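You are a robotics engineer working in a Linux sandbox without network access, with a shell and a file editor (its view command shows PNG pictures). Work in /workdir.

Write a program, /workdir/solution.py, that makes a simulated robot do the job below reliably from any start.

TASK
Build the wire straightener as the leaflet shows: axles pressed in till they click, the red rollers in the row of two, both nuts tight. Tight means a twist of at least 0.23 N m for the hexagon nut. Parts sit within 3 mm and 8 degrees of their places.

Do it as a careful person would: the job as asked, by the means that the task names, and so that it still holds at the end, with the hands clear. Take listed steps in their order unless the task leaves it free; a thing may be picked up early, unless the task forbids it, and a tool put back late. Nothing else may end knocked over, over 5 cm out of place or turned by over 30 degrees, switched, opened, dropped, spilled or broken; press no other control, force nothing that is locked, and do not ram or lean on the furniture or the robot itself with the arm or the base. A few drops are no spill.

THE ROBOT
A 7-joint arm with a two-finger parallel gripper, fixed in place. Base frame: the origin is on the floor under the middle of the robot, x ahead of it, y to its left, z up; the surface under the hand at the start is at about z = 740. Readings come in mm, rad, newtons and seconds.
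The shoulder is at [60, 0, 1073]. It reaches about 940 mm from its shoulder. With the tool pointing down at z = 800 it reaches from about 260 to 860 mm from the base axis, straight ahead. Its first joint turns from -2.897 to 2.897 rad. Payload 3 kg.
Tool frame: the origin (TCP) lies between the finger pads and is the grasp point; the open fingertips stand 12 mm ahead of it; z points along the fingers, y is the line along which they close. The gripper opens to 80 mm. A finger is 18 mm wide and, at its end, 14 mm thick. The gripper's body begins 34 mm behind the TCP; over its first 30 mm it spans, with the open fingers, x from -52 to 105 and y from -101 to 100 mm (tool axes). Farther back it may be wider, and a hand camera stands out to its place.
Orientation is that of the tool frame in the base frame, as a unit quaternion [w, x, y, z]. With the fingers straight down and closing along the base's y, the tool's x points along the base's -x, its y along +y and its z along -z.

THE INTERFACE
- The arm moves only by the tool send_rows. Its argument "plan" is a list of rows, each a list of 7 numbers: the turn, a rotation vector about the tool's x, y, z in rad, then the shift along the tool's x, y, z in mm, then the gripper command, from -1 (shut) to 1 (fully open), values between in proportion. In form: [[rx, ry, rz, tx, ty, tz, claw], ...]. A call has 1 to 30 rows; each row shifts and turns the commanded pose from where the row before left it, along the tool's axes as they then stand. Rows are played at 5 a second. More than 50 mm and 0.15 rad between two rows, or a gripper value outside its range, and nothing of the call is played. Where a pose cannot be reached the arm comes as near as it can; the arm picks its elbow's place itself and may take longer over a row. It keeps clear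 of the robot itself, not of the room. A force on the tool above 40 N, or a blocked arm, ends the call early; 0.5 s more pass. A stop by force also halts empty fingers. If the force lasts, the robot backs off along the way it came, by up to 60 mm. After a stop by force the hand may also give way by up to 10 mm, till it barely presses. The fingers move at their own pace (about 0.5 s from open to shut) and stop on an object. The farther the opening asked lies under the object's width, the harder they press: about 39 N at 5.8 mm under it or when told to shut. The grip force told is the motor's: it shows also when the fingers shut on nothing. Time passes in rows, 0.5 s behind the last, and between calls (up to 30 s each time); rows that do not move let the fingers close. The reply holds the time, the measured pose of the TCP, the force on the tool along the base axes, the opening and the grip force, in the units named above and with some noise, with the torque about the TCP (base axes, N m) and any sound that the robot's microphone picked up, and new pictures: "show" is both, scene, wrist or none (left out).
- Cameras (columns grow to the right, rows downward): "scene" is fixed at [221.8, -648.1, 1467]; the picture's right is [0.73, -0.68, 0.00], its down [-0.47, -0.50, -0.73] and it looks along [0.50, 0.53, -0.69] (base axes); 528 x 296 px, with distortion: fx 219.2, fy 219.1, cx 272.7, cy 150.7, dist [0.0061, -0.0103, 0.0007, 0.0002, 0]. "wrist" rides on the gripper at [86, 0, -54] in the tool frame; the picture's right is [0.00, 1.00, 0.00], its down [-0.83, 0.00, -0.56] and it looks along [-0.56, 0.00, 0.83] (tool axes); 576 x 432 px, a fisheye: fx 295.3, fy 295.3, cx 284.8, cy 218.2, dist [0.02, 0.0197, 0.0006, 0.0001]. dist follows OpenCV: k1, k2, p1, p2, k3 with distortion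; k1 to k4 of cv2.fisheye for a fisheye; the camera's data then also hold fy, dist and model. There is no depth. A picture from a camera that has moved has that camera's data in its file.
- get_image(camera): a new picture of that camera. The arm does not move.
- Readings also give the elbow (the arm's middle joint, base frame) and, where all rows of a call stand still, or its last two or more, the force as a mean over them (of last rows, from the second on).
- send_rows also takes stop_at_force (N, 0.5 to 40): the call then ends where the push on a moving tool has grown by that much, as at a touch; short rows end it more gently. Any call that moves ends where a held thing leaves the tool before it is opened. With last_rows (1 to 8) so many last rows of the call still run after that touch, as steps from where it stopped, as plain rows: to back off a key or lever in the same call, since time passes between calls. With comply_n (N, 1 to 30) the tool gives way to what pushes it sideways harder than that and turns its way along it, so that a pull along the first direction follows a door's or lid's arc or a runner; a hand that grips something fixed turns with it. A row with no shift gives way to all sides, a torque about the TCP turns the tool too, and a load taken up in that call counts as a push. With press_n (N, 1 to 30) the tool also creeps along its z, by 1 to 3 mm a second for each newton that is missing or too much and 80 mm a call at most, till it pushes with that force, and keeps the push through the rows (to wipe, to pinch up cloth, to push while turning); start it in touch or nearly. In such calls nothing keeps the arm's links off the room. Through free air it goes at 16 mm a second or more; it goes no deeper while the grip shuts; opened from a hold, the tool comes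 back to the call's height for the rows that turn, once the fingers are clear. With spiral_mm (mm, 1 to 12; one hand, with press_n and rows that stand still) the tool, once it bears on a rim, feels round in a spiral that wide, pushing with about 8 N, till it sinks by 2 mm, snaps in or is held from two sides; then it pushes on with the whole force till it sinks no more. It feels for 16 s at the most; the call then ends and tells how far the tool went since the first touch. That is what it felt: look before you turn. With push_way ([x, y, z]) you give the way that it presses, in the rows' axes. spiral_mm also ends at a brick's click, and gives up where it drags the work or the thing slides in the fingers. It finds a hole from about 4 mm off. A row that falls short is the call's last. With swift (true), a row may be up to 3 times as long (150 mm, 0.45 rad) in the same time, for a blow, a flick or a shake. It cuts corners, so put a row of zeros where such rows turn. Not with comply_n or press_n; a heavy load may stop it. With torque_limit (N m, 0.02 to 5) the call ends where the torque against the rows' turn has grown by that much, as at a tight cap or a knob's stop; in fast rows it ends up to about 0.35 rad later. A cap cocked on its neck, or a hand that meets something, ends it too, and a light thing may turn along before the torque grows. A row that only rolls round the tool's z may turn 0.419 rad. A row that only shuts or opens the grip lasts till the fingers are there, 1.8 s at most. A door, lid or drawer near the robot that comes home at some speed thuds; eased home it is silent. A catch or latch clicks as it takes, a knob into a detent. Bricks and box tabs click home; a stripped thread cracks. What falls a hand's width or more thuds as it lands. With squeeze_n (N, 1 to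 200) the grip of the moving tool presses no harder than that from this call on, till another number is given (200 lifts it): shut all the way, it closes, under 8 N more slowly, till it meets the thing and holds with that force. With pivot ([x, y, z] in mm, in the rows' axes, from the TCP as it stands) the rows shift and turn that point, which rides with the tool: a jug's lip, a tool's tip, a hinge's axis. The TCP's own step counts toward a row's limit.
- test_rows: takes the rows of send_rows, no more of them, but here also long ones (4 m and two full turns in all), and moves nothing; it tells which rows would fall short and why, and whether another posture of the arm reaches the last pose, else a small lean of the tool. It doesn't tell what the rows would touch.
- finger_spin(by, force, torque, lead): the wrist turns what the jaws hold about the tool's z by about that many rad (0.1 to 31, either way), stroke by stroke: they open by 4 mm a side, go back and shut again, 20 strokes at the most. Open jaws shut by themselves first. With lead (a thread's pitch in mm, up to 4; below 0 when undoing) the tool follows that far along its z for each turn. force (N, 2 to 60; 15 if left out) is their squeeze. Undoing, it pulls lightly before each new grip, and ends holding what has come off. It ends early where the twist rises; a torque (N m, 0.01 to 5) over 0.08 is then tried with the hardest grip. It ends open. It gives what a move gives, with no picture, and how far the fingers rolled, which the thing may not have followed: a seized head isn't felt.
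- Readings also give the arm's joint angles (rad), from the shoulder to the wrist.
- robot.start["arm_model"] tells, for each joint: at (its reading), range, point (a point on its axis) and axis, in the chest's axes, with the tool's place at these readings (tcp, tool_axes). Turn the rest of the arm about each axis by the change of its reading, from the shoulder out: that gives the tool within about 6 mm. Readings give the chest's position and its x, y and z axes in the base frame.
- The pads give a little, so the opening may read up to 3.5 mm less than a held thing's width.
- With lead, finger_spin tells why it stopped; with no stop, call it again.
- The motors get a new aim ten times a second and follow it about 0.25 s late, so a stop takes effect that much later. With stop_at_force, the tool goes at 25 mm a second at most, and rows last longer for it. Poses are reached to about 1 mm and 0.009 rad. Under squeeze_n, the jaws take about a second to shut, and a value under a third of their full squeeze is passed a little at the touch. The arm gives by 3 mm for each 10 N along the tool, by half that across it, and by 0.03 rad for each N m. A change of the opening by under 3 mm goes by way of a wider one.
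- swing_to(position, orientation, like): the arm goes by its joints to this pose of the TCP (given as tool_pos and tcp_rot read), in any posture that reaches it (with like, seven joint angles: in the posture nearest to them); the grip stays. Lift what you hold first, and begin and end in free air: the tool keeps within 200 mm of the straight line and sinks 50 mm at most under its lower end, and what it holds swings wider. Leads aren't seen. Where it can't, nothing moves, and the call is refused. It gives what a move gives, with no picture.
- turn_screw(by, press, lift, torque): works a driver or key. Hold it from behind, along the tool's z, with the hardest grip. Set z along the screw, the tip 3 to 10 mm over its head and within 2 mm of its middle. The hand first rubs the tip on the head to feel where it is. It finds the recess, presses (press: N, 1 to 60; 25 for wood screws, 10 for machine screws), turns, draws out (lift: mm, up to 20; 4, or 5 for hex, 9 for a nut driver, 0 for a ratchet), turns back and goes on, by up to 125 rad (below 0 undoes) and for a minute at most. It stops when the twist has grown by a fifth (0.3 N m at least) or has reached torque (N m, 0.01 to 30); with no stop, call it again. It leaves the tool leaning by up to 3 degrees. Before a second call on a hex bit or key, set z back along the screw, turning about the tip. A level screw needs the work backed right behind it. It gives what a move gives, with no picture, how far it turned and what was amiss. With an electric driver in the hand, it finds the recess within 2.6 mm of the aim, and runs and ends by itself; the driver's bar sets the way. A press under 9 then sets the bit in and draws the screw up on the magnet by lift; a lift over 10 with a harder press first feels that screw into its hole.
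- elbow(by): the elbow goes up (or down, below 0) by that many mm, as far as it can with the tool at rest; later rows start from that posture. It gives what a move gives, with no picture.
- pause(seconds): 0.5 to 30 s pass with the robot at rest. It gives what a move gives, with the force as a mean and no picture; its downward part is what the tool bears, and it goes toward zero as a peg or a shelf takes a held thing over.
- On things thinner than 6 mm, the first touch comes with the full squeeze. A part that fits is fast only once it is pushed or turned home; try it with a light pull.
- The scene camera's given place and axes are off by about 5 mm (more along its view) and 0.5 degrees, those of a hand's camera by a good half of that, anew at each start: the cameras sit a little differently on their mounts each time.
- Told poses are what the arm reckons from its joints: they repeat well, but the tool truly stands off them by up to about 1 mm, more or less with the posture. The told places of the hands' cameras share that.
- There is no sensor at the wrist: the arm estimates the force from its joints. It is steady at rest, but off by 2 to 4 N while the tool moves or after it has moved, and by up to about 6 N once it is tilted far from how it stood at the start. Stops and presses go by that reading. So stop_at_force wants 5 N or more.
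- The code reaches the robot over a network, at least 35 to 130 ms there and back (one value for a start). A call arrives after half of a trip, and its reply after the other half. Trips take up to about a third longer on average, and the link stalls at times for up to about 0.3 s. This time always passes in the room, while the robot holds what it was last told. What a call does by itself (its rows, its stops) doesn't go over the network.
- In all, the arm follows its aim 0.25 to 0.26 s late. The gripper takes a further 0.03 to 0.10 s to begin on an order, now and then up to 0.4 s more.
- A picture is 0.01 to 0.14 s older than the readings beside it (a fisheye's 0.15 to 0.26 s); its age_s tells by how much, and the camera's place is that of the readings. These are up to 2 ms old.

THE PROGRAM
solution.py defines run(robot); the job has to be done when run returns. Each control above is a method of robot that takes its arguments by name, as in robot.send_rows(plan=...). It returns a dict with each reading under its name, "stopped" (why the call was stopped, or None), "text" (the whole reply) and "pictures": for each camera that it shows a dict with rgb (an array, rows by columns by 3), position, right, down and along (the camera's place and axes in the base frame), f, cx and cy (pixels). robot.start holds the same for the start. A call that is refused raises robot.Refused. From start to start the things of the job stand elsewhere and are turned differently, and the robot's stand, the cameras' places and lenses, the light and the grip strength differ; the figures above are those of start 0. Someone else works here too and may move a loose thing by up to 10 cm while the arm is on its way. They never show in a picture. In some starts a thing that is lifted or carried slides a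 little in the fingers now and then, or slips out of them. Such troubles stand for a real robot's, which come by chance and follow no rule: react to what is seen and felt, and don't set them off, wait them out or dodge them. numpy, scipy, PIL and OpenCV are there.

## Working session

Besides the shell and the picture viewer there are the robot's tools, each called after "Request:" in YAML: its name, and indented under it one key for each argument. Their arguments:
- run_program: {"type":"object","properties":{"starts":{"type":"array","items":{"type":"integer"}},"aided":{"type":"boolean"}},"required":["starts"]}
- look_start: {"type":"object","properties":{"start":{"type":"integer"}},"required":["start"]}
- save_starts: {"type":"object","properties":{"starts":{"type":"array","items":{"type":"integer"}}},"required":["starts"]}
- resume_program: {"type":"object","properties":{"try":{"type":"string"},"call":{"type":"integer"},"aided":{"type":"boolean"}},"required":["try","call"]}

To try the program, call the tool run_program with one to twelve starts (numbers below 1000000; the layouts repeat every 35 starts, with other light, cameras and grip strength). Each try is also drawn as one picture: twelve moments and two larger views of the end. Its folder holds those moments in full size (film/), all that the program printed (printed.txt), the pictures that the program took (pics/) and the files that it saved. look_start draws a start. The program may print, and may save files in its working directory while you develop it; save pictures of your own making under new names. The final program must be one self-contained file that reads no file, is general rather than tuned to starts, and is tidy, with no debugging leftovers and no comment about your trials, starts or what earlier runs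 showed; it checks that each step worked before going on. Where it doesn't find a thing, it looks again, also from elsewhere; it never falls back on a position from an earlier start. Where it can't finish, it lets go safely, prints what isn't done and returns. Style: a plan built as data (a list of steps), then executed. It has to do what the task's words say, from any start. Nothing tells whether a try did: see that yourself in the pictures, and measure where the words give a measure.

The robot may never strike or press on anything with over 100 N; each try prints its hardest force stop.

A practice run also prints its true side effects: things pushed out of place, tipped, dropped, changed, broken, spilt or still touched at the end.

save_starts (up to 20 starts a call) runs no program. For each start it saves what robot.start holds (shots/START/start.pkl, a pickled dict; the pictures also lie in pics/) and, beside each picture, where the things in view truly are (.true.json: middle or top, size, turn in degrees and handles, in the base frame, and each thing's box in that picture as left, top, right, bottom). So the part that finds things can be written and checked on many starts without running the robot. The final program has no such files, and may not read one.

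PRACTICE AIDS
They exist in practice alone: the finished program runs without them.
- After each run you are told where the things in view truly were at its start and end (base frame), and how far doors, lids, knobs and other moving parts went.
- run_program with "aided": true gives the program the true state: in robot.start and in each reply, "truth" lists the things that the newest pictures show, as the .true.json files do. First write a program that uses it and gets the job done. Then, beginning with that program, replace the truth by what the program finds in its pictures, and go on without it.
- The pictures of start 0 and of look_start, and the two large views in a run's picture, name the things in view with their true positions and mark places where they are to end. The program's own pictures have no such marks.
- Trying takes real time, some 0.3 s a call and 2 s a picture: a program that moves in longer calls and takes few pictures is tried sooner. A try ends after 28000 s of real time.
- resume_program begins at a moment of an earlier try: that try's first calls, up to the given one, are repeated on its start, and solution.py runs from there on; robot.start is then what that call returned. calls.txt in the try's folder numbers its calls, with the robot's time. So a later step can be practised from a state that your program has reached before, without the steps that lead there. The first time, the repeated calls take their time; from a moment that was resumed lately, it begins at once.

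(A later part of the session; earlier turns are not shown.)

Request:
run_program:
  starts: [70,71,72,73,74,75,76,77,78,79,80,81]
  aided: true

```text
start 70: the program ran to its end; ended at 1363 s after 673 calls; force stops 0; side effects: none; picture: runs/035_start70/film.png
truly, at the start (base frame, mm): straightener bed middle [519.0, -10.0, 800.0], turned -90.0 degrees; bronze liner middle [708.0, 260.0, 778.0], turned -117.0 degrees; silver grooved roller middle [608.0, -219.0, 776.0], turned 15.0 degrees; bronze liner middle [712.0, 429.0, 778.0], turned -47.0 degrees; silver grooved roller middle [475.0, -245.0, 776.0], turned 80.0 degrees; bronze liner middle [327.0, 169.0, 778.0], turned -40.0 degrees; silver grooved roller middle [650.0, -353.0, 776.0], turned 28.0 degrees; bronze liner middle [379.0, 297.0, 778.0], turned 179.0 degrees; red grooved roller middle [444.0, -507.0, 776.0], turned 56.0 degrees; bronze liner middle [621.0, 136.0, 778.0], turned 179.0 degrees; red grooved roller middle [546.0, -426.0, 776.0], turned 113.0 degrees; black spacer tube middle [317.0, 370.0, 778.0], turned 111.0 degrees; black spacer tube middle [505.0, 231.0, 778.0], turned -83.0 degrees; top plate middle [381.0, -15.0, 754.0], turned -90.0 degrees; roller axle middle [597.0, 373.0, 794.0], turned -92.0 degrees; roller axle middle [596.0, 331.0, 794.0], turned -92.0 degrees
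truly, at the end (base frame, mm): straightener bed middle [518.0, -10.0, 800.0], turned -90.0 degrees; bronze liner middle [489.0, 30.0, 796.0], turned -73.0 degrees; silver grooved roller middle [608.0, -219.0, 776.0], turned 15.0 degrees; bronze liner middle [547.0, -10.0, 796.0], turned -77.0 degrees; silver grooved roller middle [475.0, -245.0, 776.0], turned 80.0 degrees; bronze liner middle [548.0, 70.0, 796.0], turned -160.0 degrees; silver grooved roller middle [650.0, -353.0, 776.0], turned 28.0 degrees; bronze liner middle [597.0, 145.0, 753.0], turned -173.0 degrees; red grooved roller middle [444.0, -507.0, 776.0], turned 56.0 degrees; bronze liner middle [547.0, -90.0, 796.0], turned -77.0 degrees; red grooved roller middle [546.0, -426.0, 776.0], turned 113.0 degrees; black spacer tube middle [317.0, 370.0, 778.0], turned 111.0 degrees; black spacer tube middle [505.0, 231.0, 778.0], turned -83.0 degrees; top plate middle [381.0, -15.0, 754.0], turned -90.0 degrees; roller axle middle [548.0, 70.0, 795.0], turned 178.0 degrees; roller axle middle [547.0, -10.0, 795.0], turned -152.0 degrees
inject 70 {0: 'low', 5: 'high', 18: 'low'}
# 74 Setback: INJECT axle low
# 209 Setback: INJECT bronze liner high
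# 217 # 291 Setback: the bronze liner is not where it seemed to be
# 365 Setback: no bronze liner is to be seen within reach
# 392 Setback: no bronze liner is to be seen within reach
# 437 Setback: no bronze liner is to be seen within reach
# 468 Setback: no bronze liner is to be seen within reach
# 497 Setback: no bronze liner is to be seen within reach
# 523 Setback: no bronze liner is to be seen within reach
# 549 Setback: no bronze liner is to be seen within reach
# 575 Setback: no bronze liner is to be seen within reach
# 601 Setback: no bronze liner is to be seen within reach
# 625 Setback: no bronze liner is to be seen within reach
Not done: bronze liner at (40, -29) on the bed
Not done: spacer tube at (-128, 0) on the bed
Not done: spacer tube at (128, 0) on the bed
Not done: red roller at (-40, -29) on the bed
Not done: red roller at (40, -29) on the bed
Not done: silver roller at (-80, 29) on the bed
Not done: silver roller at (0, 29) on the bed
Not done: silver roller at (80, 29) on the bed
Not done: top plate at (0, 0) on the bed
Not done: nut at (-128, 0) on the bed
Not done: nut at (128, 0) on the bed

start 71: the program ran to its end; ended at 3962 s after 2033 calls; force stops 1, the hardest at 40 N; side effects: none; picture: runs/035_start71/film.png
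truly, at the start (base frame, mm): straightener bed middle [405.0, 480.0, 800.0], turned -51.0 degrees; bronze liner middle [293.0, 753.0, 778.0], turned 137.0 degrees; silver grooved roller middle [592.0, 351.0, 776.0], turned -95.0 degrees; bronze liner middle [110.0, 560.0, 778.0], turned -10.0 degrees; silver grooved roller middle [552.0, 251.0, 776.0], turned -132.0 degrees; bronze liner middle [110.0, 676.0, 778.0], turned -10.0 degrees; silver grooved roller middle [632.0, 191.0, 776.0], turned 50.0 degrees; bronze liner middle [199.0, 522.0, 778.0], turned -139.0 degrees; red grooved roller middle [732.0, 109.0, 776.0], turned 27.0 degrees; bronze liner middle [175.0, 463.0, 778.0], turned -37.0 degrees; red grooved roller middle [718.0, 231.0, 776.0], turned -173.0 degrees; black spacer tube middle [90.0, 752.0, 778.0], turned -27.0 degrees; black spacer tube middle [193.0, 608.0, 778.0], turned -66.0 degrees; top plate middle [309.0, 337.0, 754.0], turned -39.0 degrees; roller axle middle [173.0, 794.0, 794.0], turned -45.0 degrees; roller axle middle [202.0, 764.0, 794.0], turned -45.0 degrees
truly, at the end (base frame, mm): straightener bed middle [405.0, 479.0, 800.0], turned -51.0 degrees; bronze liner middle [293.0, 753.0, 778.0], turned 137.0 degrees; silver grooved roller middle [687.0, 313.0, 776.0], turned -94.0 degrees; bronze liner middle [110.0, 560.0, 778.0], turned -10.0 degrees; silver grooved roller middle [552.0, 251.0, 776.0], turned -132.0 degrees; bronze liner middle [110.0, 676.0, 778.0], turned -10.0 degrees; silver grooved roller middle [632.0, 191.0, 776.0], turned 50.0 degrees; bronze liner middle [199.0, 522.0, 778.0], turned -139.0 degrees; red grooved roller middle [732.0, 109.0, 776.0], turned 27.0 degrees; bronze liner middle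 [175.0, 463.0, 778.0], turned -37.0 degrees; red grooved roller middle [679.0, -15.0, 776.0], turned 172.0 degrees; black spacer tube middle [90.0, 752.0, 778.0], turned -27.0 degrees; black spacer tube middle [193.0, 608.0, 778.0], turned -66.0 degrees; top plate middle [309.0, 337.0, 754.0], turned -39.0 degrees; roller axle middle [357.0, 492.0, 795.0], turned -61.0 degrees; roller axle middle [377.0, 560.0, 795.0], turned -135.0 degrees
inject 71 {1: 'high', 10: 'low', 'screw': 18}
# 105 Setback: INJECT axle high
# 113 # 176 Setback: the axle slipped out of the fingers
# 290 Setback: the axle is not where it seemed to be
# 319 Setback: a move was refused: row 1 steps farther than a row can; nothing moved
# 383 Setback: the axle is not where it seemed to be
# 424 Setback: the axle slipped out of the fingers
# 489 Setback: stopped in row 21: the force on the tool passed its limit at 40 N (the readings are from after the stop); the commanded pose is now the measured one
# 539 Setback: the axle slipped out of the fingers
# 1081 Setback: the axle slipped out of the fingers
# 1571 Setback: the axle slipped out of the fingers
# 1935 Setback: the axle slipped out of the fingers
# 2008 Setback: the axle slipped out of the fingers
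Not done: axle at (40, -29) on the bed
Not done: bronze liner at (-80, 29) on the bed
Not done: bronze liner at (0, 29) on the bed
Not done: bronze liner at (80, 29) on the bed
Not done: bronze liner at (-40, -29) on the bed
Not done: bronze liner at (40, -29) on the bed
Not done: spacer tube at (-128, 0) on the bed
Not done: spacer tube at (128, 0) on the bed
Not done: red roller at (-40, -29) on the bed
Not done: red roller at (40, -29) on the bed
Not done: silver roller at (-80, 29) on the bed
Not done: silver roller at (0, 29) on the bed
Not done: silver roller at (80, 29) on the bed
Not done: top plate at (0, 0) on the bed
Not done: nut at (-128, 0) on the bed
Not done: nut at (128, 0) on the bed

start 72: the program ran to its end; ended at 1499 s after 942 calls; force stops 2, the hardest at 40 N; side effects: none; picture: runs/035_start72/film.png
truly, at the start (base frame, mm): straightener bed middle [322.0, -407.0, 800.0], turned -135.0 degrees; bronze liner middle [441.0, -10.0, 778.0], turned 55.0 degrees; silver grooved roller middle [223.0, -600.0, 776.0], turned -122.0 degrees; bronze liner middle [489.0, -192.0, 778.0], turned -77.0 degrees; silver grooved roller middle [81.0, -532.0, 776.0], turned 83.0 degrees; bronze liner middle [624.0, -67.0, 778.0], turned 167.0 degrees; silver grooved roller middle [172.0, -712.0, 776.0], turned 108.0 degrees; bronze liner middle [438.0, -251.0, 778.0], turned 59.0 degrees; red grooved roller middle [23.0, -597.0, 776.0], turned -56.0 degrees; bronze liner middle [374.0, -126.0, 778.0], turned 153.0 degrees; red grooved roller middle [108.0, -782.0, 776.0], turned -169.0 degrees; black spacer tube middle [538.0, -66.0, 778.0], turned -109.0 degrees; black spacer tube middle [417.0, -58.0, 778.0], turned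 -172.0 degrees; top plate middle [243.0, -272.0, 754.0], turned -131.0 degrees; roller axle middle [648.0, -178.0, 794.0], turned -145.0 degrees; roller axle middle [613.0, -202.0, 794.0], turned -145.0 degrees
truly, at the end (base frame, mm): straightener bed middle [322.0, -407.0, 800.0], turned -135.0 degrees; silver grooved roller middle [286.0, -483.0, 797.0], turned -165.0 degrees; silver grooved roller middle [399.0, -370.0, 797.0], turned -157.0 degrees; silver grooved roller middle [343.0, -426.0, 797.0], turned 47.0 degrees; red grooved roller middle [330.0, -358.0, 797.0], turned 85.0 degrees; red grooved roller middle [273.0, -414.0, 797.0], turned 146.0 degrees; black spacer tube middle [231.0, -497.0, 796.0], turned 137.0 degrees; black spacer tube middle [413.0, -316.0, 796.0], turned 143.0 degrees; top plate middle [322.0, -407.0, 849.0], turned -135.0 degrees; roller axle middle [399.0, -371.0, 795.0], turned 140.0 degrees; roller axle middle [342.0, -427.0, 795.0], turned 139.0 degrees; roller axle middle [286.0, -484.0, 795.0], turned -160.0 degrees; roller axle middle [330.0, -358.0, 795.0], turned -176.0 degrees; roller axle middle [273.0, -414.0, 795.0], turned -175.0 degrees; hexagon nut middle [412.0, -316.0, 845.0], turned -107.0 degrees; hexagon nut middle [231.0, -497.0, 845.0], turned -134.0 degrees
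inject 72 {6: 'low', 12: 'high', 18: 'plate'}
# 183 Setback: INJECT bronze liner low
# 321 Setback: the spacer tube slipped out of the fingers
# 385 Setback: INJECT red roller high
# 494 Setback: the hand met something on its way to the silver roller
# 583 Setback: INJECT nut plate
# 761 Setback: no nut is to be seen within reach

start 73: the program ran to its end; ended at 1880 s after 1192 calls; force stops 0; side effects: none; picture: runs/035_start73/film.png
truly, at the start (base frame, mm): straightener bed middle [515.0, -10.0, 800.0], turned -90.0 degrees; bronze liner middle [605.0, -71.0, 778.0], turned -178.0 degrees; silver grooved roller middle [594.0, -232.0, 776.0], turned -55.0 degrees; bronze liner middle [495.0, 187.0, 778.0], turned -147.0 degrees; silver grooved roller middle [511.0, -203.0, 776.0], turned 101.0 degrees; bronze liner middle [432.0, 187.0, 778.0], turned -176.0 degrees; silver grooved roller middle [563.0, -398.0, 776.0], turned -121.0 degrees; bronze liner middle [482.0, 409.0, 778.0], turned -147.0 degrees; red grooved roller middle [558.0, -482.0, 776.0], turned 24.0 degrees; bronze liner middle [686.0, 362.0, 778.0], turned 86.0 degrees; red grooved roller middle [477.0, -292.0, 776.0], turned -70.0 degrees; black spacer tube middle [331.0, 310.0, 778.0], turned -114.0 degrees; black spacer tube middle [415.0, 252.0, 778.0], turned -173.0 degrees; top plate middle [357.0, -1.0, 754.0], turned -89.0 degrees; roller axle middle [593.0, 366.0, 794.0], turned -93.0 degrees; roller axle middle [591.0, 325.0, 794.0], turned -93.0 degrees
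truly, at the end (base frame, mm): straightener bed middle [515.0, -10.0, 800.0], turned -90.0 degrees; silver grooved roller middle [543.0, -10.0, 797.0], turned -111.0 degrees; silver grooved roller middle [545.0, -91.0, 797.0], turned -95.0 degrees; silver grooved roller middle [544.0, 69.0, 797.0], turned -1.0 degrees; red grooved roller middle [487.0, 29.0, 797.0], turned 174.0 degrees; red grooved roller middle [486.0, -49.0, 797.0], turned -155.0 degrees; black spacer tube middle [515.0, -138.0, 796.0], turned 57.0 degrees; top plate middle [515.0, -10.0, 849.0], turned -90.0 degrees; roller axle middle [544.0, 70.0, 795.0], turned 177.0 degrees; roller axle middle [544.0, -10.0, 795.0], turned -153.0 degrees; roller axle middle [544.0, -90.0, 795.0], turned -123.0 degrees; roller axle middle [486.0, 30.0, 795.0], turned -138.0 degrees; roller axle middle [486.0, -50.0, 795.0], turned -123.0 degrees; hexagon nut middle [515.0, 118.0, 845.0], turned -105.0 degrees; hexagon nut middle [515.0, -138.0, 845.0], turned -136.0 degrees; bench spanner middle [329.0, -292.0, 757.0], turned -98.0 degrees
inject 73 {11: 'high', 15: 'low', 17: 'low'}
# 277 Setback: the spacer tube slipped out of the fingers
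# 323 Setback: INJECT spacer tube high
# 394 Setback: the hand met something on its way to the red roller
# 436 Setback: the red roller slipped out of the fingers
# 474 Setback: the red roller slipped out of the fingers
# 646 Setback: the red roller slipped out of the fingers
# 750 Setback: INJECT silver roller low
# 828 Setback: INJECT top plate low

start 74: the program ran to its end; ended at 1264 s after 858 calls; force stops 1, the hardest at 40 N; side effects: none; picture: runs/035_start74/film.png
truly, at the start (base frame, mm): straightener bed middle [406.0, 386.0, 800.0], turned -43.0 degrees; bronze liner middle [137.0, 835.0, 778.0], turned 87.0 degrees; silver grooved roller middle [559.0, 237.0, 776.0], turned 144.0 degrees; bronze liner middle [380.0, 573.0, 778.0], turned 119.0 degrees; silver grooved roller middle [810.0, 157.0, 776.0], turned 89.0 degrees; bronze liner middle [108.0, 729.0, 778.0], turned -36.0 degrees; silver grooved roller middle [748.0, 86.0, 776.0], turned -82.0 degrees; bronze liner middle [282.0, 782.0, 778.0], turned 160.0 degrees; red grooved roller middle [716.0, 329.0, 776.0], turned 63.0 degrees; bronze liner middle [85.0, 408.0, 778.0], turned 175.0 degrees; red grooved roller middle [597.0, 124.0, 776.0], turned 128.0 degrees; black spacer tube middle [160.0, 456.0, 778.0], turned 78.0 degrees; black spacer tube middle [165.0, 524.0, 778.0], turned -73.0 degrees; top plate middle [268.0, 295.0, 754.0], turned -58.0 degrees; roller axle middle [181.0, 710.0, 794.0], turned -45.0 degrees; roller axle middle [211.0, 680.0, 794.0], turned -45.0 degrees
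truly, at the end (base frame, mm): straightener bed middle [406.0, 386.0, 800.0], turned -43.0 degrees; silver grooved roller middle [485.0, 354.0, 797.0], turned 114.0 degrees; silver grooved roller middle [367.0, 462.0, 797.0], turned -165.0 degrees; silver grooved roller middle [425.0, 407.0, 797.0], turned -52.0 degrees; red grooved roller middle [416.0, 338.0, 797.0], turned -43.0 degrees; red grooved roller middle [358.0, 392.0, 797.0], turned -111.0 degrees; black spacer tube middle [312.0, 473.0, 796.0], turned 33.0 degrees; black spacer tube middle [500.0, 299.0, 796.0], turned -89.0 degrees; top plate middle [406.0, 386.0, 849.0], turned -43.0 degrees; roller axle middle [367.0, 461.0, 795.0], turned -135.0 degrees; roller axle middle [426.0, 407.0, 795.0], turned -104.0 degrees; roller axle middle [357.0, 392.0, 795.0], turned -89.0 degrees; roller axle middle [416.0, 337.0, 795.0], turned -91.0 degrees; hexagon nut middle [312.0, 472.0, 845.0], turned -127.0 degrees; hexagon nut middle [501.0, 299.0, 845.0], turned -98.0 degrees; bench spanner middle [524.0, 58.0, 757.0], turned -36.0 degrees
inject 74 {2: 'mid', 17: 'high', 19: 'high'}
# 109 Setback: INJECT axle mid
# 490 Setback: INJECT top plate high
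# 688 Setback: INJECT nut high
# 697

start 75: the program ran to its end; ended at 1380 s after 879 calls; force stops 2, the hardest at 40 N; side effects: none; picture: runs/035_start75/film.png
truly, at the start (base frame, mm): straightener bed middle [602.0, -71.0, 800.0], turned -90.0 degrees; bronze liner middle [437.0, 134.0, 778.0], turned 164.0 degrees; silver grooved roller middle [518.0, -344.0, 776.0], turned -96.0 degrees; bronze liner middle [773.0, 279.0, 778.0], turned -78.0 degrees; silver grooved roller middle [614.0, -293.0, 776.0], turned -36.0 degrees; bronze liner middle [486.0, 264.0, 778.0], turned -36.0 degrees; silver grooved roller middle [699.0, -457.0, 776.0], turned 19.0 degrees; bronze liner middle [542.0, 337.0, 778.0], turned 107.0 degrees; red grooved roller middle [702.0, -322.0, 776.0], turned -163.0 degrees; bronze liner middle [657.0, 136.0, 778.0], turned -99.0 degrees; red grooved roller middle [602.0, -510.0, 776.0], turned 85.0 degrees; black spacer tube middle [500.0, -28.0, 778.0], turned 100.0 degrees; black spacer tube middle [707.0, 66.0, 778.0], turned -160.0 degrees; top plate middle [426.0, -52.0, 754.0], turned 92.0 degrees; roller axle middle [671.0, 369.0, 794.0], turned -82.0 degrees; roller axle middle [677.0, 327.0, 794.0], turned -82.0 degrees
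truly, at the end (base frame, mm): straightener bed middle [601.0, -72.0, 800.0], turned -91.0 degrees; silver grooved roller middle [631.0, 8.0, 797.0], turned 69.0 degrees; silver grooved roller middle [628.0, -152.0, 797.0], turned -27.0 degrees; red grooved roller middle [572.0, -32.0, 797.0], turned -44.0 degrees; red grooved roller middle [571.0, -111.0, 797.0], turned 96.0 degrees; black spacer tube middle [602.0, 56.0, 796.0], turned 90.0 degrees; top plate middle [601.0, -71.0, 849.0], turned -91.0 degrees; roller axle middle [631.0, 8.0, 795.0], turned 172.0 degrees; roller axle middle [628.0, -152.0, 795.0], turned -113.0 degrees; roller axle middle [572.0, -31.0, 795.0], turned -128.0 degrees; hexagon nut middle [599.0, -200.0, 849.0], turned -99.0 degrees; hexagon nut middle [602.0, 56.0, 845.0], turned -123.0 degrees; bench spanner middle [445.0, -400.0, 757.0], turned -89.0 degrees; spanner rest middle [445.0, -400.0, 747.0], turned -89.0 degrees
inject 75 {'flip': 'red', 'screw': 19}
INJECT flip 296
# 785 Setback: INJECT screw
# 786 Setback: stopped in row 3: the force on the tool passed its limit at 40 N (the readings are from after the stop); the commanded pose is now the measured one
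# 787 Setback: stopped in row 2: the held thing left the tool; the commanded pose is now the measured one

start 76: the program ran to its end; ended at 1751 s after 1134 calls; force stops 3, the hardest at 40 N; side effects: none; picture: runs/035_start76/film.png
truly, at the start (base frame, mm): straightener bed middle [489.0, 269.0, 800.0], turned 135.0 degrees; bronze liner middle [233.0, 356.0, 778.0], turned 44.0 degrees; silver grooved roller middle [744.0, 88.0, 776.0], turned 65.0 degrees; bronze liner middle [272.0, 692.0, 778.0], turned 127.0 degrees; silver grooved roller middle [913.0, 17.0, 776.0], turned -28.0 degrees; bronze liner middle [206.0, 418.0, 778.0], turned 38.0 degrees; silver grooved roller middle [643.0, 265.0, 776.0], turned 136.0 degrees; bronze liner middle [582.0, 335.0, 778.0], turned 179.0 degrees; red grooved roller middle [828.0, 207.0, 776.0], turned 87.0 degrees; bronze liner middle [479.0, 459.0, 778.0], turned 165.0 degrees; red grooved roller middle [912.0, 152.0, 776.0], turned -127.0 degrees; black spacer tube middle [218.0, 516.0, 778.0], turned 152.0 degrees; black spacer tube middle [554.0, 381.0, 778.0], turned 39.0 degrees; top plate middle [356.0, 218.0, 754.0], turned -41.0 degrees; roller axle middle [281.0, 585.0, 794.0], turned -40.0 degrees; roller axle middle [314.0, 558.0, 794.0], turned -40.0 degrees
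truly, at the end (base frame, mm): straightener bed middle [489.0, 269.0, 800.0], turned 134.0 degrees; silver grooved roller middle [523.0, 192.0, 797.0], turned 43.0 degrees; silver grooved roller middle [413.0, 305.0, 797.0], turned 106.0 degrees; silver grooved roller middle [468.0, 249.0, 797.0], turned 60.0 degrees; red grooved roller middle [537.0, 261.0, 797.0], turned 28.0 degrees; black spacer tube middle [399.0, 361.0, 796.0], turned 86.0 degrees; top plate middle [489.0, 269.0, 849.0], turned 134.0 degrees; roller axle middle [524.0, 192.0, 795.0], turned -131.0 degrees; roller axle middle [468.0, 249.0, 795.0], turned -130.0 degrees; roller axle middle [412.0, 306.0, 795.0], turned -70.0 degrees; roller axle middle [537.0, 261.0, 795.0], turned -85.0 degrees; hexagon nut middle [578.0, 178.0, 845.0], turned 74.0 degrees; hexagon nut middle [399.0, 360.0, 845.0], turned 165.0 degrees; axle holder middle [346.0, 531.0, 755.0], turned -40.0 degrees; straightener leaflet middle [709.0, 497.0, 873.0], turned -33.0 degrees
inject 76 {'flip': 'steel', 18: 'plate'}
INJECT flip 369
# 770 Setback: INJECT nut plate
# 952 Setback: no nut is to be seen within reach

start 77: the program ran to its end; ended at 1415 s after 923 calls; force stops 0; side effects: none; picture: runs/035_start77/film.png
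truly, at the start (base frame, mm): straightener bed middle [513.0, 428.0, 800.0], turned -45.0 degrees; bronze liner middle [323.0, 598.0, 778.0], turned 88.0 degrees; silver grooved roller middle [761.0, 319.0, 776.0], turned -148.0 degrees; bronze liner middle [525.0, 579.0, 778.0], turned -113.0 degrees; silver grooved roller middle [656.0, 160.0, 776.0], turned 73.0 degrees; bronze liner middle [426.0, 783.0, 778.0], turned -66.0 degrees; silver grooved roller middle [672.0, 284.0, 776.0], turned 9.0 degrees; bronze liner middle [249.0, 700.0, 778.0], turned -23.0 degrees; red grooved roller middle [885.0, 171.0, 776.0], turned -108.0 degrees; bronze liner middle [148.0, 547.0, 778.0], turned -40.0 degrees; red grooved roller middle [741.0, 197.0, 776.0], turned -63.0 degrees; black spacer tube middle [309.0, 464.0, 778.0], turned -163.0 degrees; black spacer tube middle [260.0, 363.0, 778.0], turned 35.0 degrees; top plate middle [419.0, 309.0, 754.0], turned -46.0 degrees; roller axle middle [305.0, 764.0, 794.0], turned -53.0 degrees; roller axle middle [330.0, 731.0, 794.0], turned -53.0 degrees
truly, at the end (base frame, mm): straightener bed middle [513.0, 428.0, 800.0], turned -45.0 degrees; silver grooved roller middle [534.0, 448.0, 797.0], turned -44.0 degrees; silver grooved roller middle [477.0, 504.0, 797.0], turned 179.0 degrees; silver grooved roller middle [591.0, 391.0, 797.0], turned 159.0 degrees; red grooved roller middle [520.0, 380.0, 797.0], turned 177.0 degrees; red grooved roller middle [465.0, 435.0, 797.0], turned 61.0 degrees; black spacer tube middle [603.0, 338.0, 796.0], turned -132.0 degrees; black spacer tube middle [422.0, 518.0, 796.0], turned 5.0 degrees; top plate middle [513.0, 428.0, 849.0], turned -45.0 degrees; roller axle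 middle [464.0, 436.0, 795.0], turned -67.0 degrees; roller axle middle [477.0, 505.0, 795.0], turned -142.0 degrees; roller axle middle [520.0, 379.0, 795.0], turned -83.0 degrees; roller axle middle [533.0, 448.0, 795.0], turned -113.0 degrees; roller axle middle [590.0, 392.0, 795.0], turned -38.0 degrees; hexagon nut middle [422.0, 518.0, 845.0], turned -131.0 degrees; hexagon nut middle [603.0, 337.0, 845.0], turned 144.0 degrees
inject 77 {3: 'high', 9: 'high', 18: 'high'}
# 94 Setback: the axle is not where it seemed to be
# 177 Setback: INJECT axle high
# 341 Setback: INJECT bronze liner high
# 432 Setback: the fingers did not close on the red roller
# 628 Setback: INJECT nut high

start 78: the program ran to its end; ended at 1318 s after 867 calls; force stops 1, the hardest at 40 N; side effects: none; picture: runs/035_start78/film.png
truly, at the start (base frame, mm): straightener bed middle [499.0, 296.0, 800.0], turned -51.0 degrees; bronze liner middle [372.0, 688.0, 778.0], turned 62.0 degrees; silver grooved roller middle [656.0, 61.0, 776.0], turned -81.0 degrees; bronze liner middle [623.0, 329.0, 778.0], turned 47.0 degrees; silver grooved roller middle [824.0, 123.0, 776.0], turned -154.0 degrees; bronze liner middle [184.0, 509.0, 778.0], turned 62.0 degrees; silver grooved roller middle [797.0, -13.0, 776.0], turned 138.0 degrees; bronze liner middle [181.0, 429.0, 778.0], turned 125.0 degrees; red grooved roller middle [683.0, 157.0, 776.0], turned -101.0 degrees; bronze liner middle [259.0, 335.0, 778.0], turned 164.0 degrees; red grooved roller middle [863.0, 32.0, 776.0], turned -133.0 degrees; black spacer tube middle [234.0, 258.0, 778.0], turned 127.0 degrees; black spacer tube middle [428.0, 570.0, 778.0], turned 2.0 degrees; top plate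 middle [413.0, 185.0, 754.0], turned -47.0 degrees; roller axle middle [287.0, 604.0, 794.0], turned -45.0 degrees; roller axle middle [317.0, 574.0, 794.0], turned -45.0 degrees
truly, at the end (base frame, mm): straightener bed middle [499.0, 296.0, 800.0], turned -51.0 degrees; silver grooved roller middle [571.0, 252.0, 797.0], turned -125.0 degrees; silver grooved roller middle [521.0, 313.0, 797.0], turned -154.0 degrees; silver grooved roller middle [472.0, 376.0, 797.0], turned -102.0 degrees; red grooved roller middle [452.0, 308.0, 797.0], turned 18.0 degrees; red grooved roller middle [502.0, 246.0, 797.0], turned -177.0 degrees; black spacer tube middle [418.0, 396.0, 796.0], turned -28.0 degrees; top plate middle [499.0, 296.0, 849.0], turned -51.0 degrees; roller axle middle [471.0, 376.0, 795.0], turned -134.0 degrees; roller axle middle [521.0, 314.0, 795.0], turned -119.0 degrees; roller axle middle [572.0, 252.0, 795.0], turned -75.0 degrees; roller axle middle [451.0, 309.0, 795.0], turned -89.0 degrees; roller axle middle [501.0, 246.0, 795.0], turned -89.0 degrees; hexagon nut middle [579.0, 196.0, 845.0], turned 15.0 degrees; hexagon nut middle [418.0, 395.0, 845.0], turned 166.0 degrees; bench spanner middle [601.0, -69.0, 757.0], turned -52.0 degrees
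inject 78 {13: 'low', 17: 'high', 19: 'plate'}
# 318 Setback: INJECT red roller low
# 432 Setback: the hand met something on its way to the top plate
# 477 Setback: INJECT top plate high
# 676 Setback: INJECT nut plate
# 701 Setback: no nut is to be seen within reach

start 79: the program ran to its end; ended at 1349 s after 870 calls; force stops 1, the hardest at 40 N; side effects: none; picture: runs/035_start79/film.png
truly, at the start (base frame, mm): straightener bed middle [522.0, 328.0, 800.0], turned -44.0 degrees; bronze liner middle [162.0, 395.0, 778.0], turned 137.0 degrees; silver grooved roller middle [652.0, 154.0, 776.0], turned -112.0 degrees; bronze liner middle [614.0, 382.0, 778.0], turned -23.0 degrees; silver grooved roller middle [728.0, 238.0, 776.0], turned 40.0 degrees; bronze liner middle [213.0, 493.0, 778.0], turned 75.0 degrees; silver grooved roller middle [789.0, -49.0, 776.0], turned -143.0 degrees; bronze liner middle [491.0, 520.0, 778.0], turned 169.0 degrees; red grooved roller middle [782.0, 110.0, 776.0], turned -66.0 degrees; bronze liner middle [155.0, 467.0, 778.0], turned -166.0 degrees; red grooved roller middle [851.0, 272.0, 776.0], turned -99.0 degrees; black spacer tube middle [322.0, 773.0, 778.0], turned 53.0 degrees; black spacer tube middle [263.0, 397.0, 778.0], turned 20.0 degrees; top plate middle [384.0, 256.0, 754.0], turned 145.0 degrees; roller axle middle [315.0, 667.0, 794.0], turned -54.0 degrees; roller axle middle [340.0, 633.0, 794.0], turned -54.0 degrees
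truly, at the end (base frame, mm): straightener bed middle [522.0, 327.0, 800.0], turned -44.0 degrees; silver grooved roller middle [599.0, 293.0, 797.0], turned -112.0 degrees; red grooved roller middle [474.0, 333.0, 797.0], turned 55.0 degrees; red grooved roller middle [530.0, 279.0, 797.0], turned 157.0 degrees; black spacer tube middle [614.0, 239.0, 796.0], turned 53.0 degrees; black spacer tube middle [429.0, 415.0, 796.0], turned -10.0 degrees; top plate middle [521.0, 327.0, 849.0], turned -44.0 degrees; roller axle middle [484.0, 403.0, 795.0], turned -129.0 degrees; roller axle middle [600.0, 293.0, 795.0], turned -83.0 degrees; roller axle middle [473.0, 334.0, 795.0], turned -98.0 degrees; hexagon nut middle [429.0, 415.0, 845.0], turned 98.0 degrees; hexagon nut middle [614.0, 239.0, 845.0], turned 84.0 degrees; bench spanner middle [613.0, 17.0, 757.0], turned -48.0 degrees; spanner rest middle [613.0, 17.0, 747.0], turned -48.0 degrees
inject 79 {4: 'low', 16: 'high', 'screw': 18}
# 166 Setback: INJECT axle low
# 475 Setback: INJECT silver roller high
# 647 Setback: INJECT screw
# 648 Setback: stopped in row 3: the force on the tool passed its limit at 40 N (the readings are from after the stop); the commanded pose is now the measured one
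# 649 Setback: stopped in row 2: the held thing left the tool; the commanded pose is now the measured one

start 80: the program ran to its end; ended at 1153 s after 754 calls; force stops 5, the hardest at 40 N; side effects: none; picture: runs/035_start80/film.png
truly, at the start (base frame, mm): straightener bed middle [385.0, 450.0, 800.0], turned 135.0 degrees; bronze liner middle [444.0, 576.0, 778.0], turned 27.0 degrees; silver grooved roller middle [595.0, 404.0, 776.0], turned 109.0 degrees; bronze liner middle [86.0, 722.0, 778.0], turned -38.0 degrees; silver grooved roller middle [664.0, 131.0, 776.0], turned -147.0 degrees; bronze liner middle [197.0, 570.0, 778.0], turned 141.0 degrees; silver grooved roller middle [553.0, 307.0, 776.0], turned 51.0 degrees; bronze liner middle [46.0, 580.0, 778.0], turned -43.0 degrees; red grooved roller middle [679.0, 273.0, 776.0], turned -171.0 degrees; bronze liner middle [82.0, 492.0, 778.0], turned 163.0 degrees; red grooved roller middle [775.0, 232.0, 776.0], turned -55.0 degrees; black spacer tube middle [177.0, 623.0, 778.0], turned 126.0 degrees; black spacer tube middle [274.0, 280.0, 778.0], turned 4.0 degrees; top plate middle [304.0, 361.0, 754.0], turned -45.0 degrees; roller axle middle [156.0, 797.0, 794.0], turned -26.0 degrees; roller axle middle [193.0, 778.0, 794.0], turned -26.0 degrees
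truly, at the end (base frame, mm): straightener bed middle [385.0, 450.0, 800.0], turned 135.0 degrees; silver grooved roller middle [364.0, 431.0, 797.0], turned 18.0 degrees; silver grooved roller middle [421.0, 372.0, 797.0], turned -42.0 degrees; silver grooved roller middle [308.0, 487.0, 797.0], turned 7.0 degrees; red grooved roller middle [378.0, 499.0, 797.0], turned -66.0 degrees; red grooved roller middle [434.0, 443.0, 797.0], turned -116.0 degrees; black spacer tube middle [295.0, 541.0, 796.0], turned 33.0 degrees; top plate middle [386.0, 451.0, 849.0], turned 135.0 degrees; roller axle middle [434.0, 442.0, 795.0], turned -41.0 degrees; roller axle middle [421.0, 373.0, 795.0], turned -147.0 degrees; roller axle middle [365.0, 430.0, 795.0], turned -86.0 degrees; roller axle middle [308.0, 487.0, 795.0], turned -26.0 degrees; hexagon nut middle [475.0, 359.0, 845.0], turned 103.0 degrees; hexagon nut middle [295.0, 541.0, 845.0], turned 57.0 degrees; axle holder middle [231.0, 759.0, 755.0], turned -26.0 degrees
inject 80 {}
# 118 Setback: no axle is to be seen within reach

start 81: the program ran to its end; ended at 1256 s after 795 calls; force stops 0; side effects: none; picture: runs/035_start81/film.png
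truly, at the start (base frame, mm): straightener bed middle [485.0, 303.0, 800.0], turned -46.0 degrees; bronze liner middle [544.0, 416.0, 778.0], turned -33.0 degrees; silver grooved roller middle [697.0, 218.0, 776.0], turned 96.0 degrees; bronze liner middle [194.0, 746.0, 778.0], turned 12.0 degrees; silver grooved roller middle [858.0, 45.0, 776.0], turned -73.0 degrees; bronze liner middle [289.0, 483.0, 778.0], turned 124.0 degrees; silver grooved roller middle [616.0, 114.0, 776.0], turned -155.0 degrees; bronze liner middle [222.0, 438.0, 778.0], turned 164.0 degrees; red grooved roller middle [746.0, 127.0, 776.0], turned 35.0 degrees; bronze liner middle [345.0, 674.0, 778.0], turned -124.0 degrees; red grooved roller middle [709.0, -10.0, 776.0], turned 51.0 degrees; black spacer tube middle [375.0, 632.0, 778.0], turned -141.0 degrees; black spacer tube middle [272.0, 390.0, 778.0], turned -162.0 degrees; top plate middle [376.0, 212.0, 754.0], turned -44.0 degrees; roller axle middle [239.0, 645.0, 794.0], turned -45.0 degrees; roller axle middle [268.0, 615.0, 794.0], turned -45.0 degrees
truly, at the end (base frame, mm): straightener bed middle [484.0, 303.0, 800.0], turned -46.0 degrees; silver grooved roller middle [560.0, 265.0, 797.0], turned -103.0 degrees; red grooved roller middle [490.0, 254.0, 797.0], turned -10.0 degrees; red grooved roller middle [435.0, 313.0, 797.0], turned 6.0 degrees; black spacer tube middle [573.0, 210.0, 796.0], turned 129.0 degrees; black spacer tube middle [396.0, 396.0, 796.0], turned 138.0 degrees; top plate middle [484.0, 303.0, 849.0], turned -47.0 degrees; roller axle middle [450.0, 381.0, 795.0], turned -134.0 degrees; roller axle middle [505.0, 323.0, 795.0], turned -134.0 degrees; roller axle middle [560.0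, 265.0, 795.0], turned -75.0 degrees; roller axle middle [436.0, 312.0, 795.0], turned -89.0 degrees; roller axle middle [491.0, 254.0, 795.0], turned -75.0 degrees; hexagon nut middle [396.0, 396.0, 845.0], turned -142.0 degrees; hexagon nut middle [572.0, 210.0, 845.0], turned -108.0 degrees; bench spanner middle [558.0, 8.0, 757.0], turned -37.0 degrees; spanner rest middle [559.0, 8.0, 747.0], turned -37.0 degrees
inject 81 {}
# 541 Setback: no nut is to be seen within reach
# 568 Setback: no nut is to be seen within reach
# 612 Setback: no nut is to be seen within reach
```

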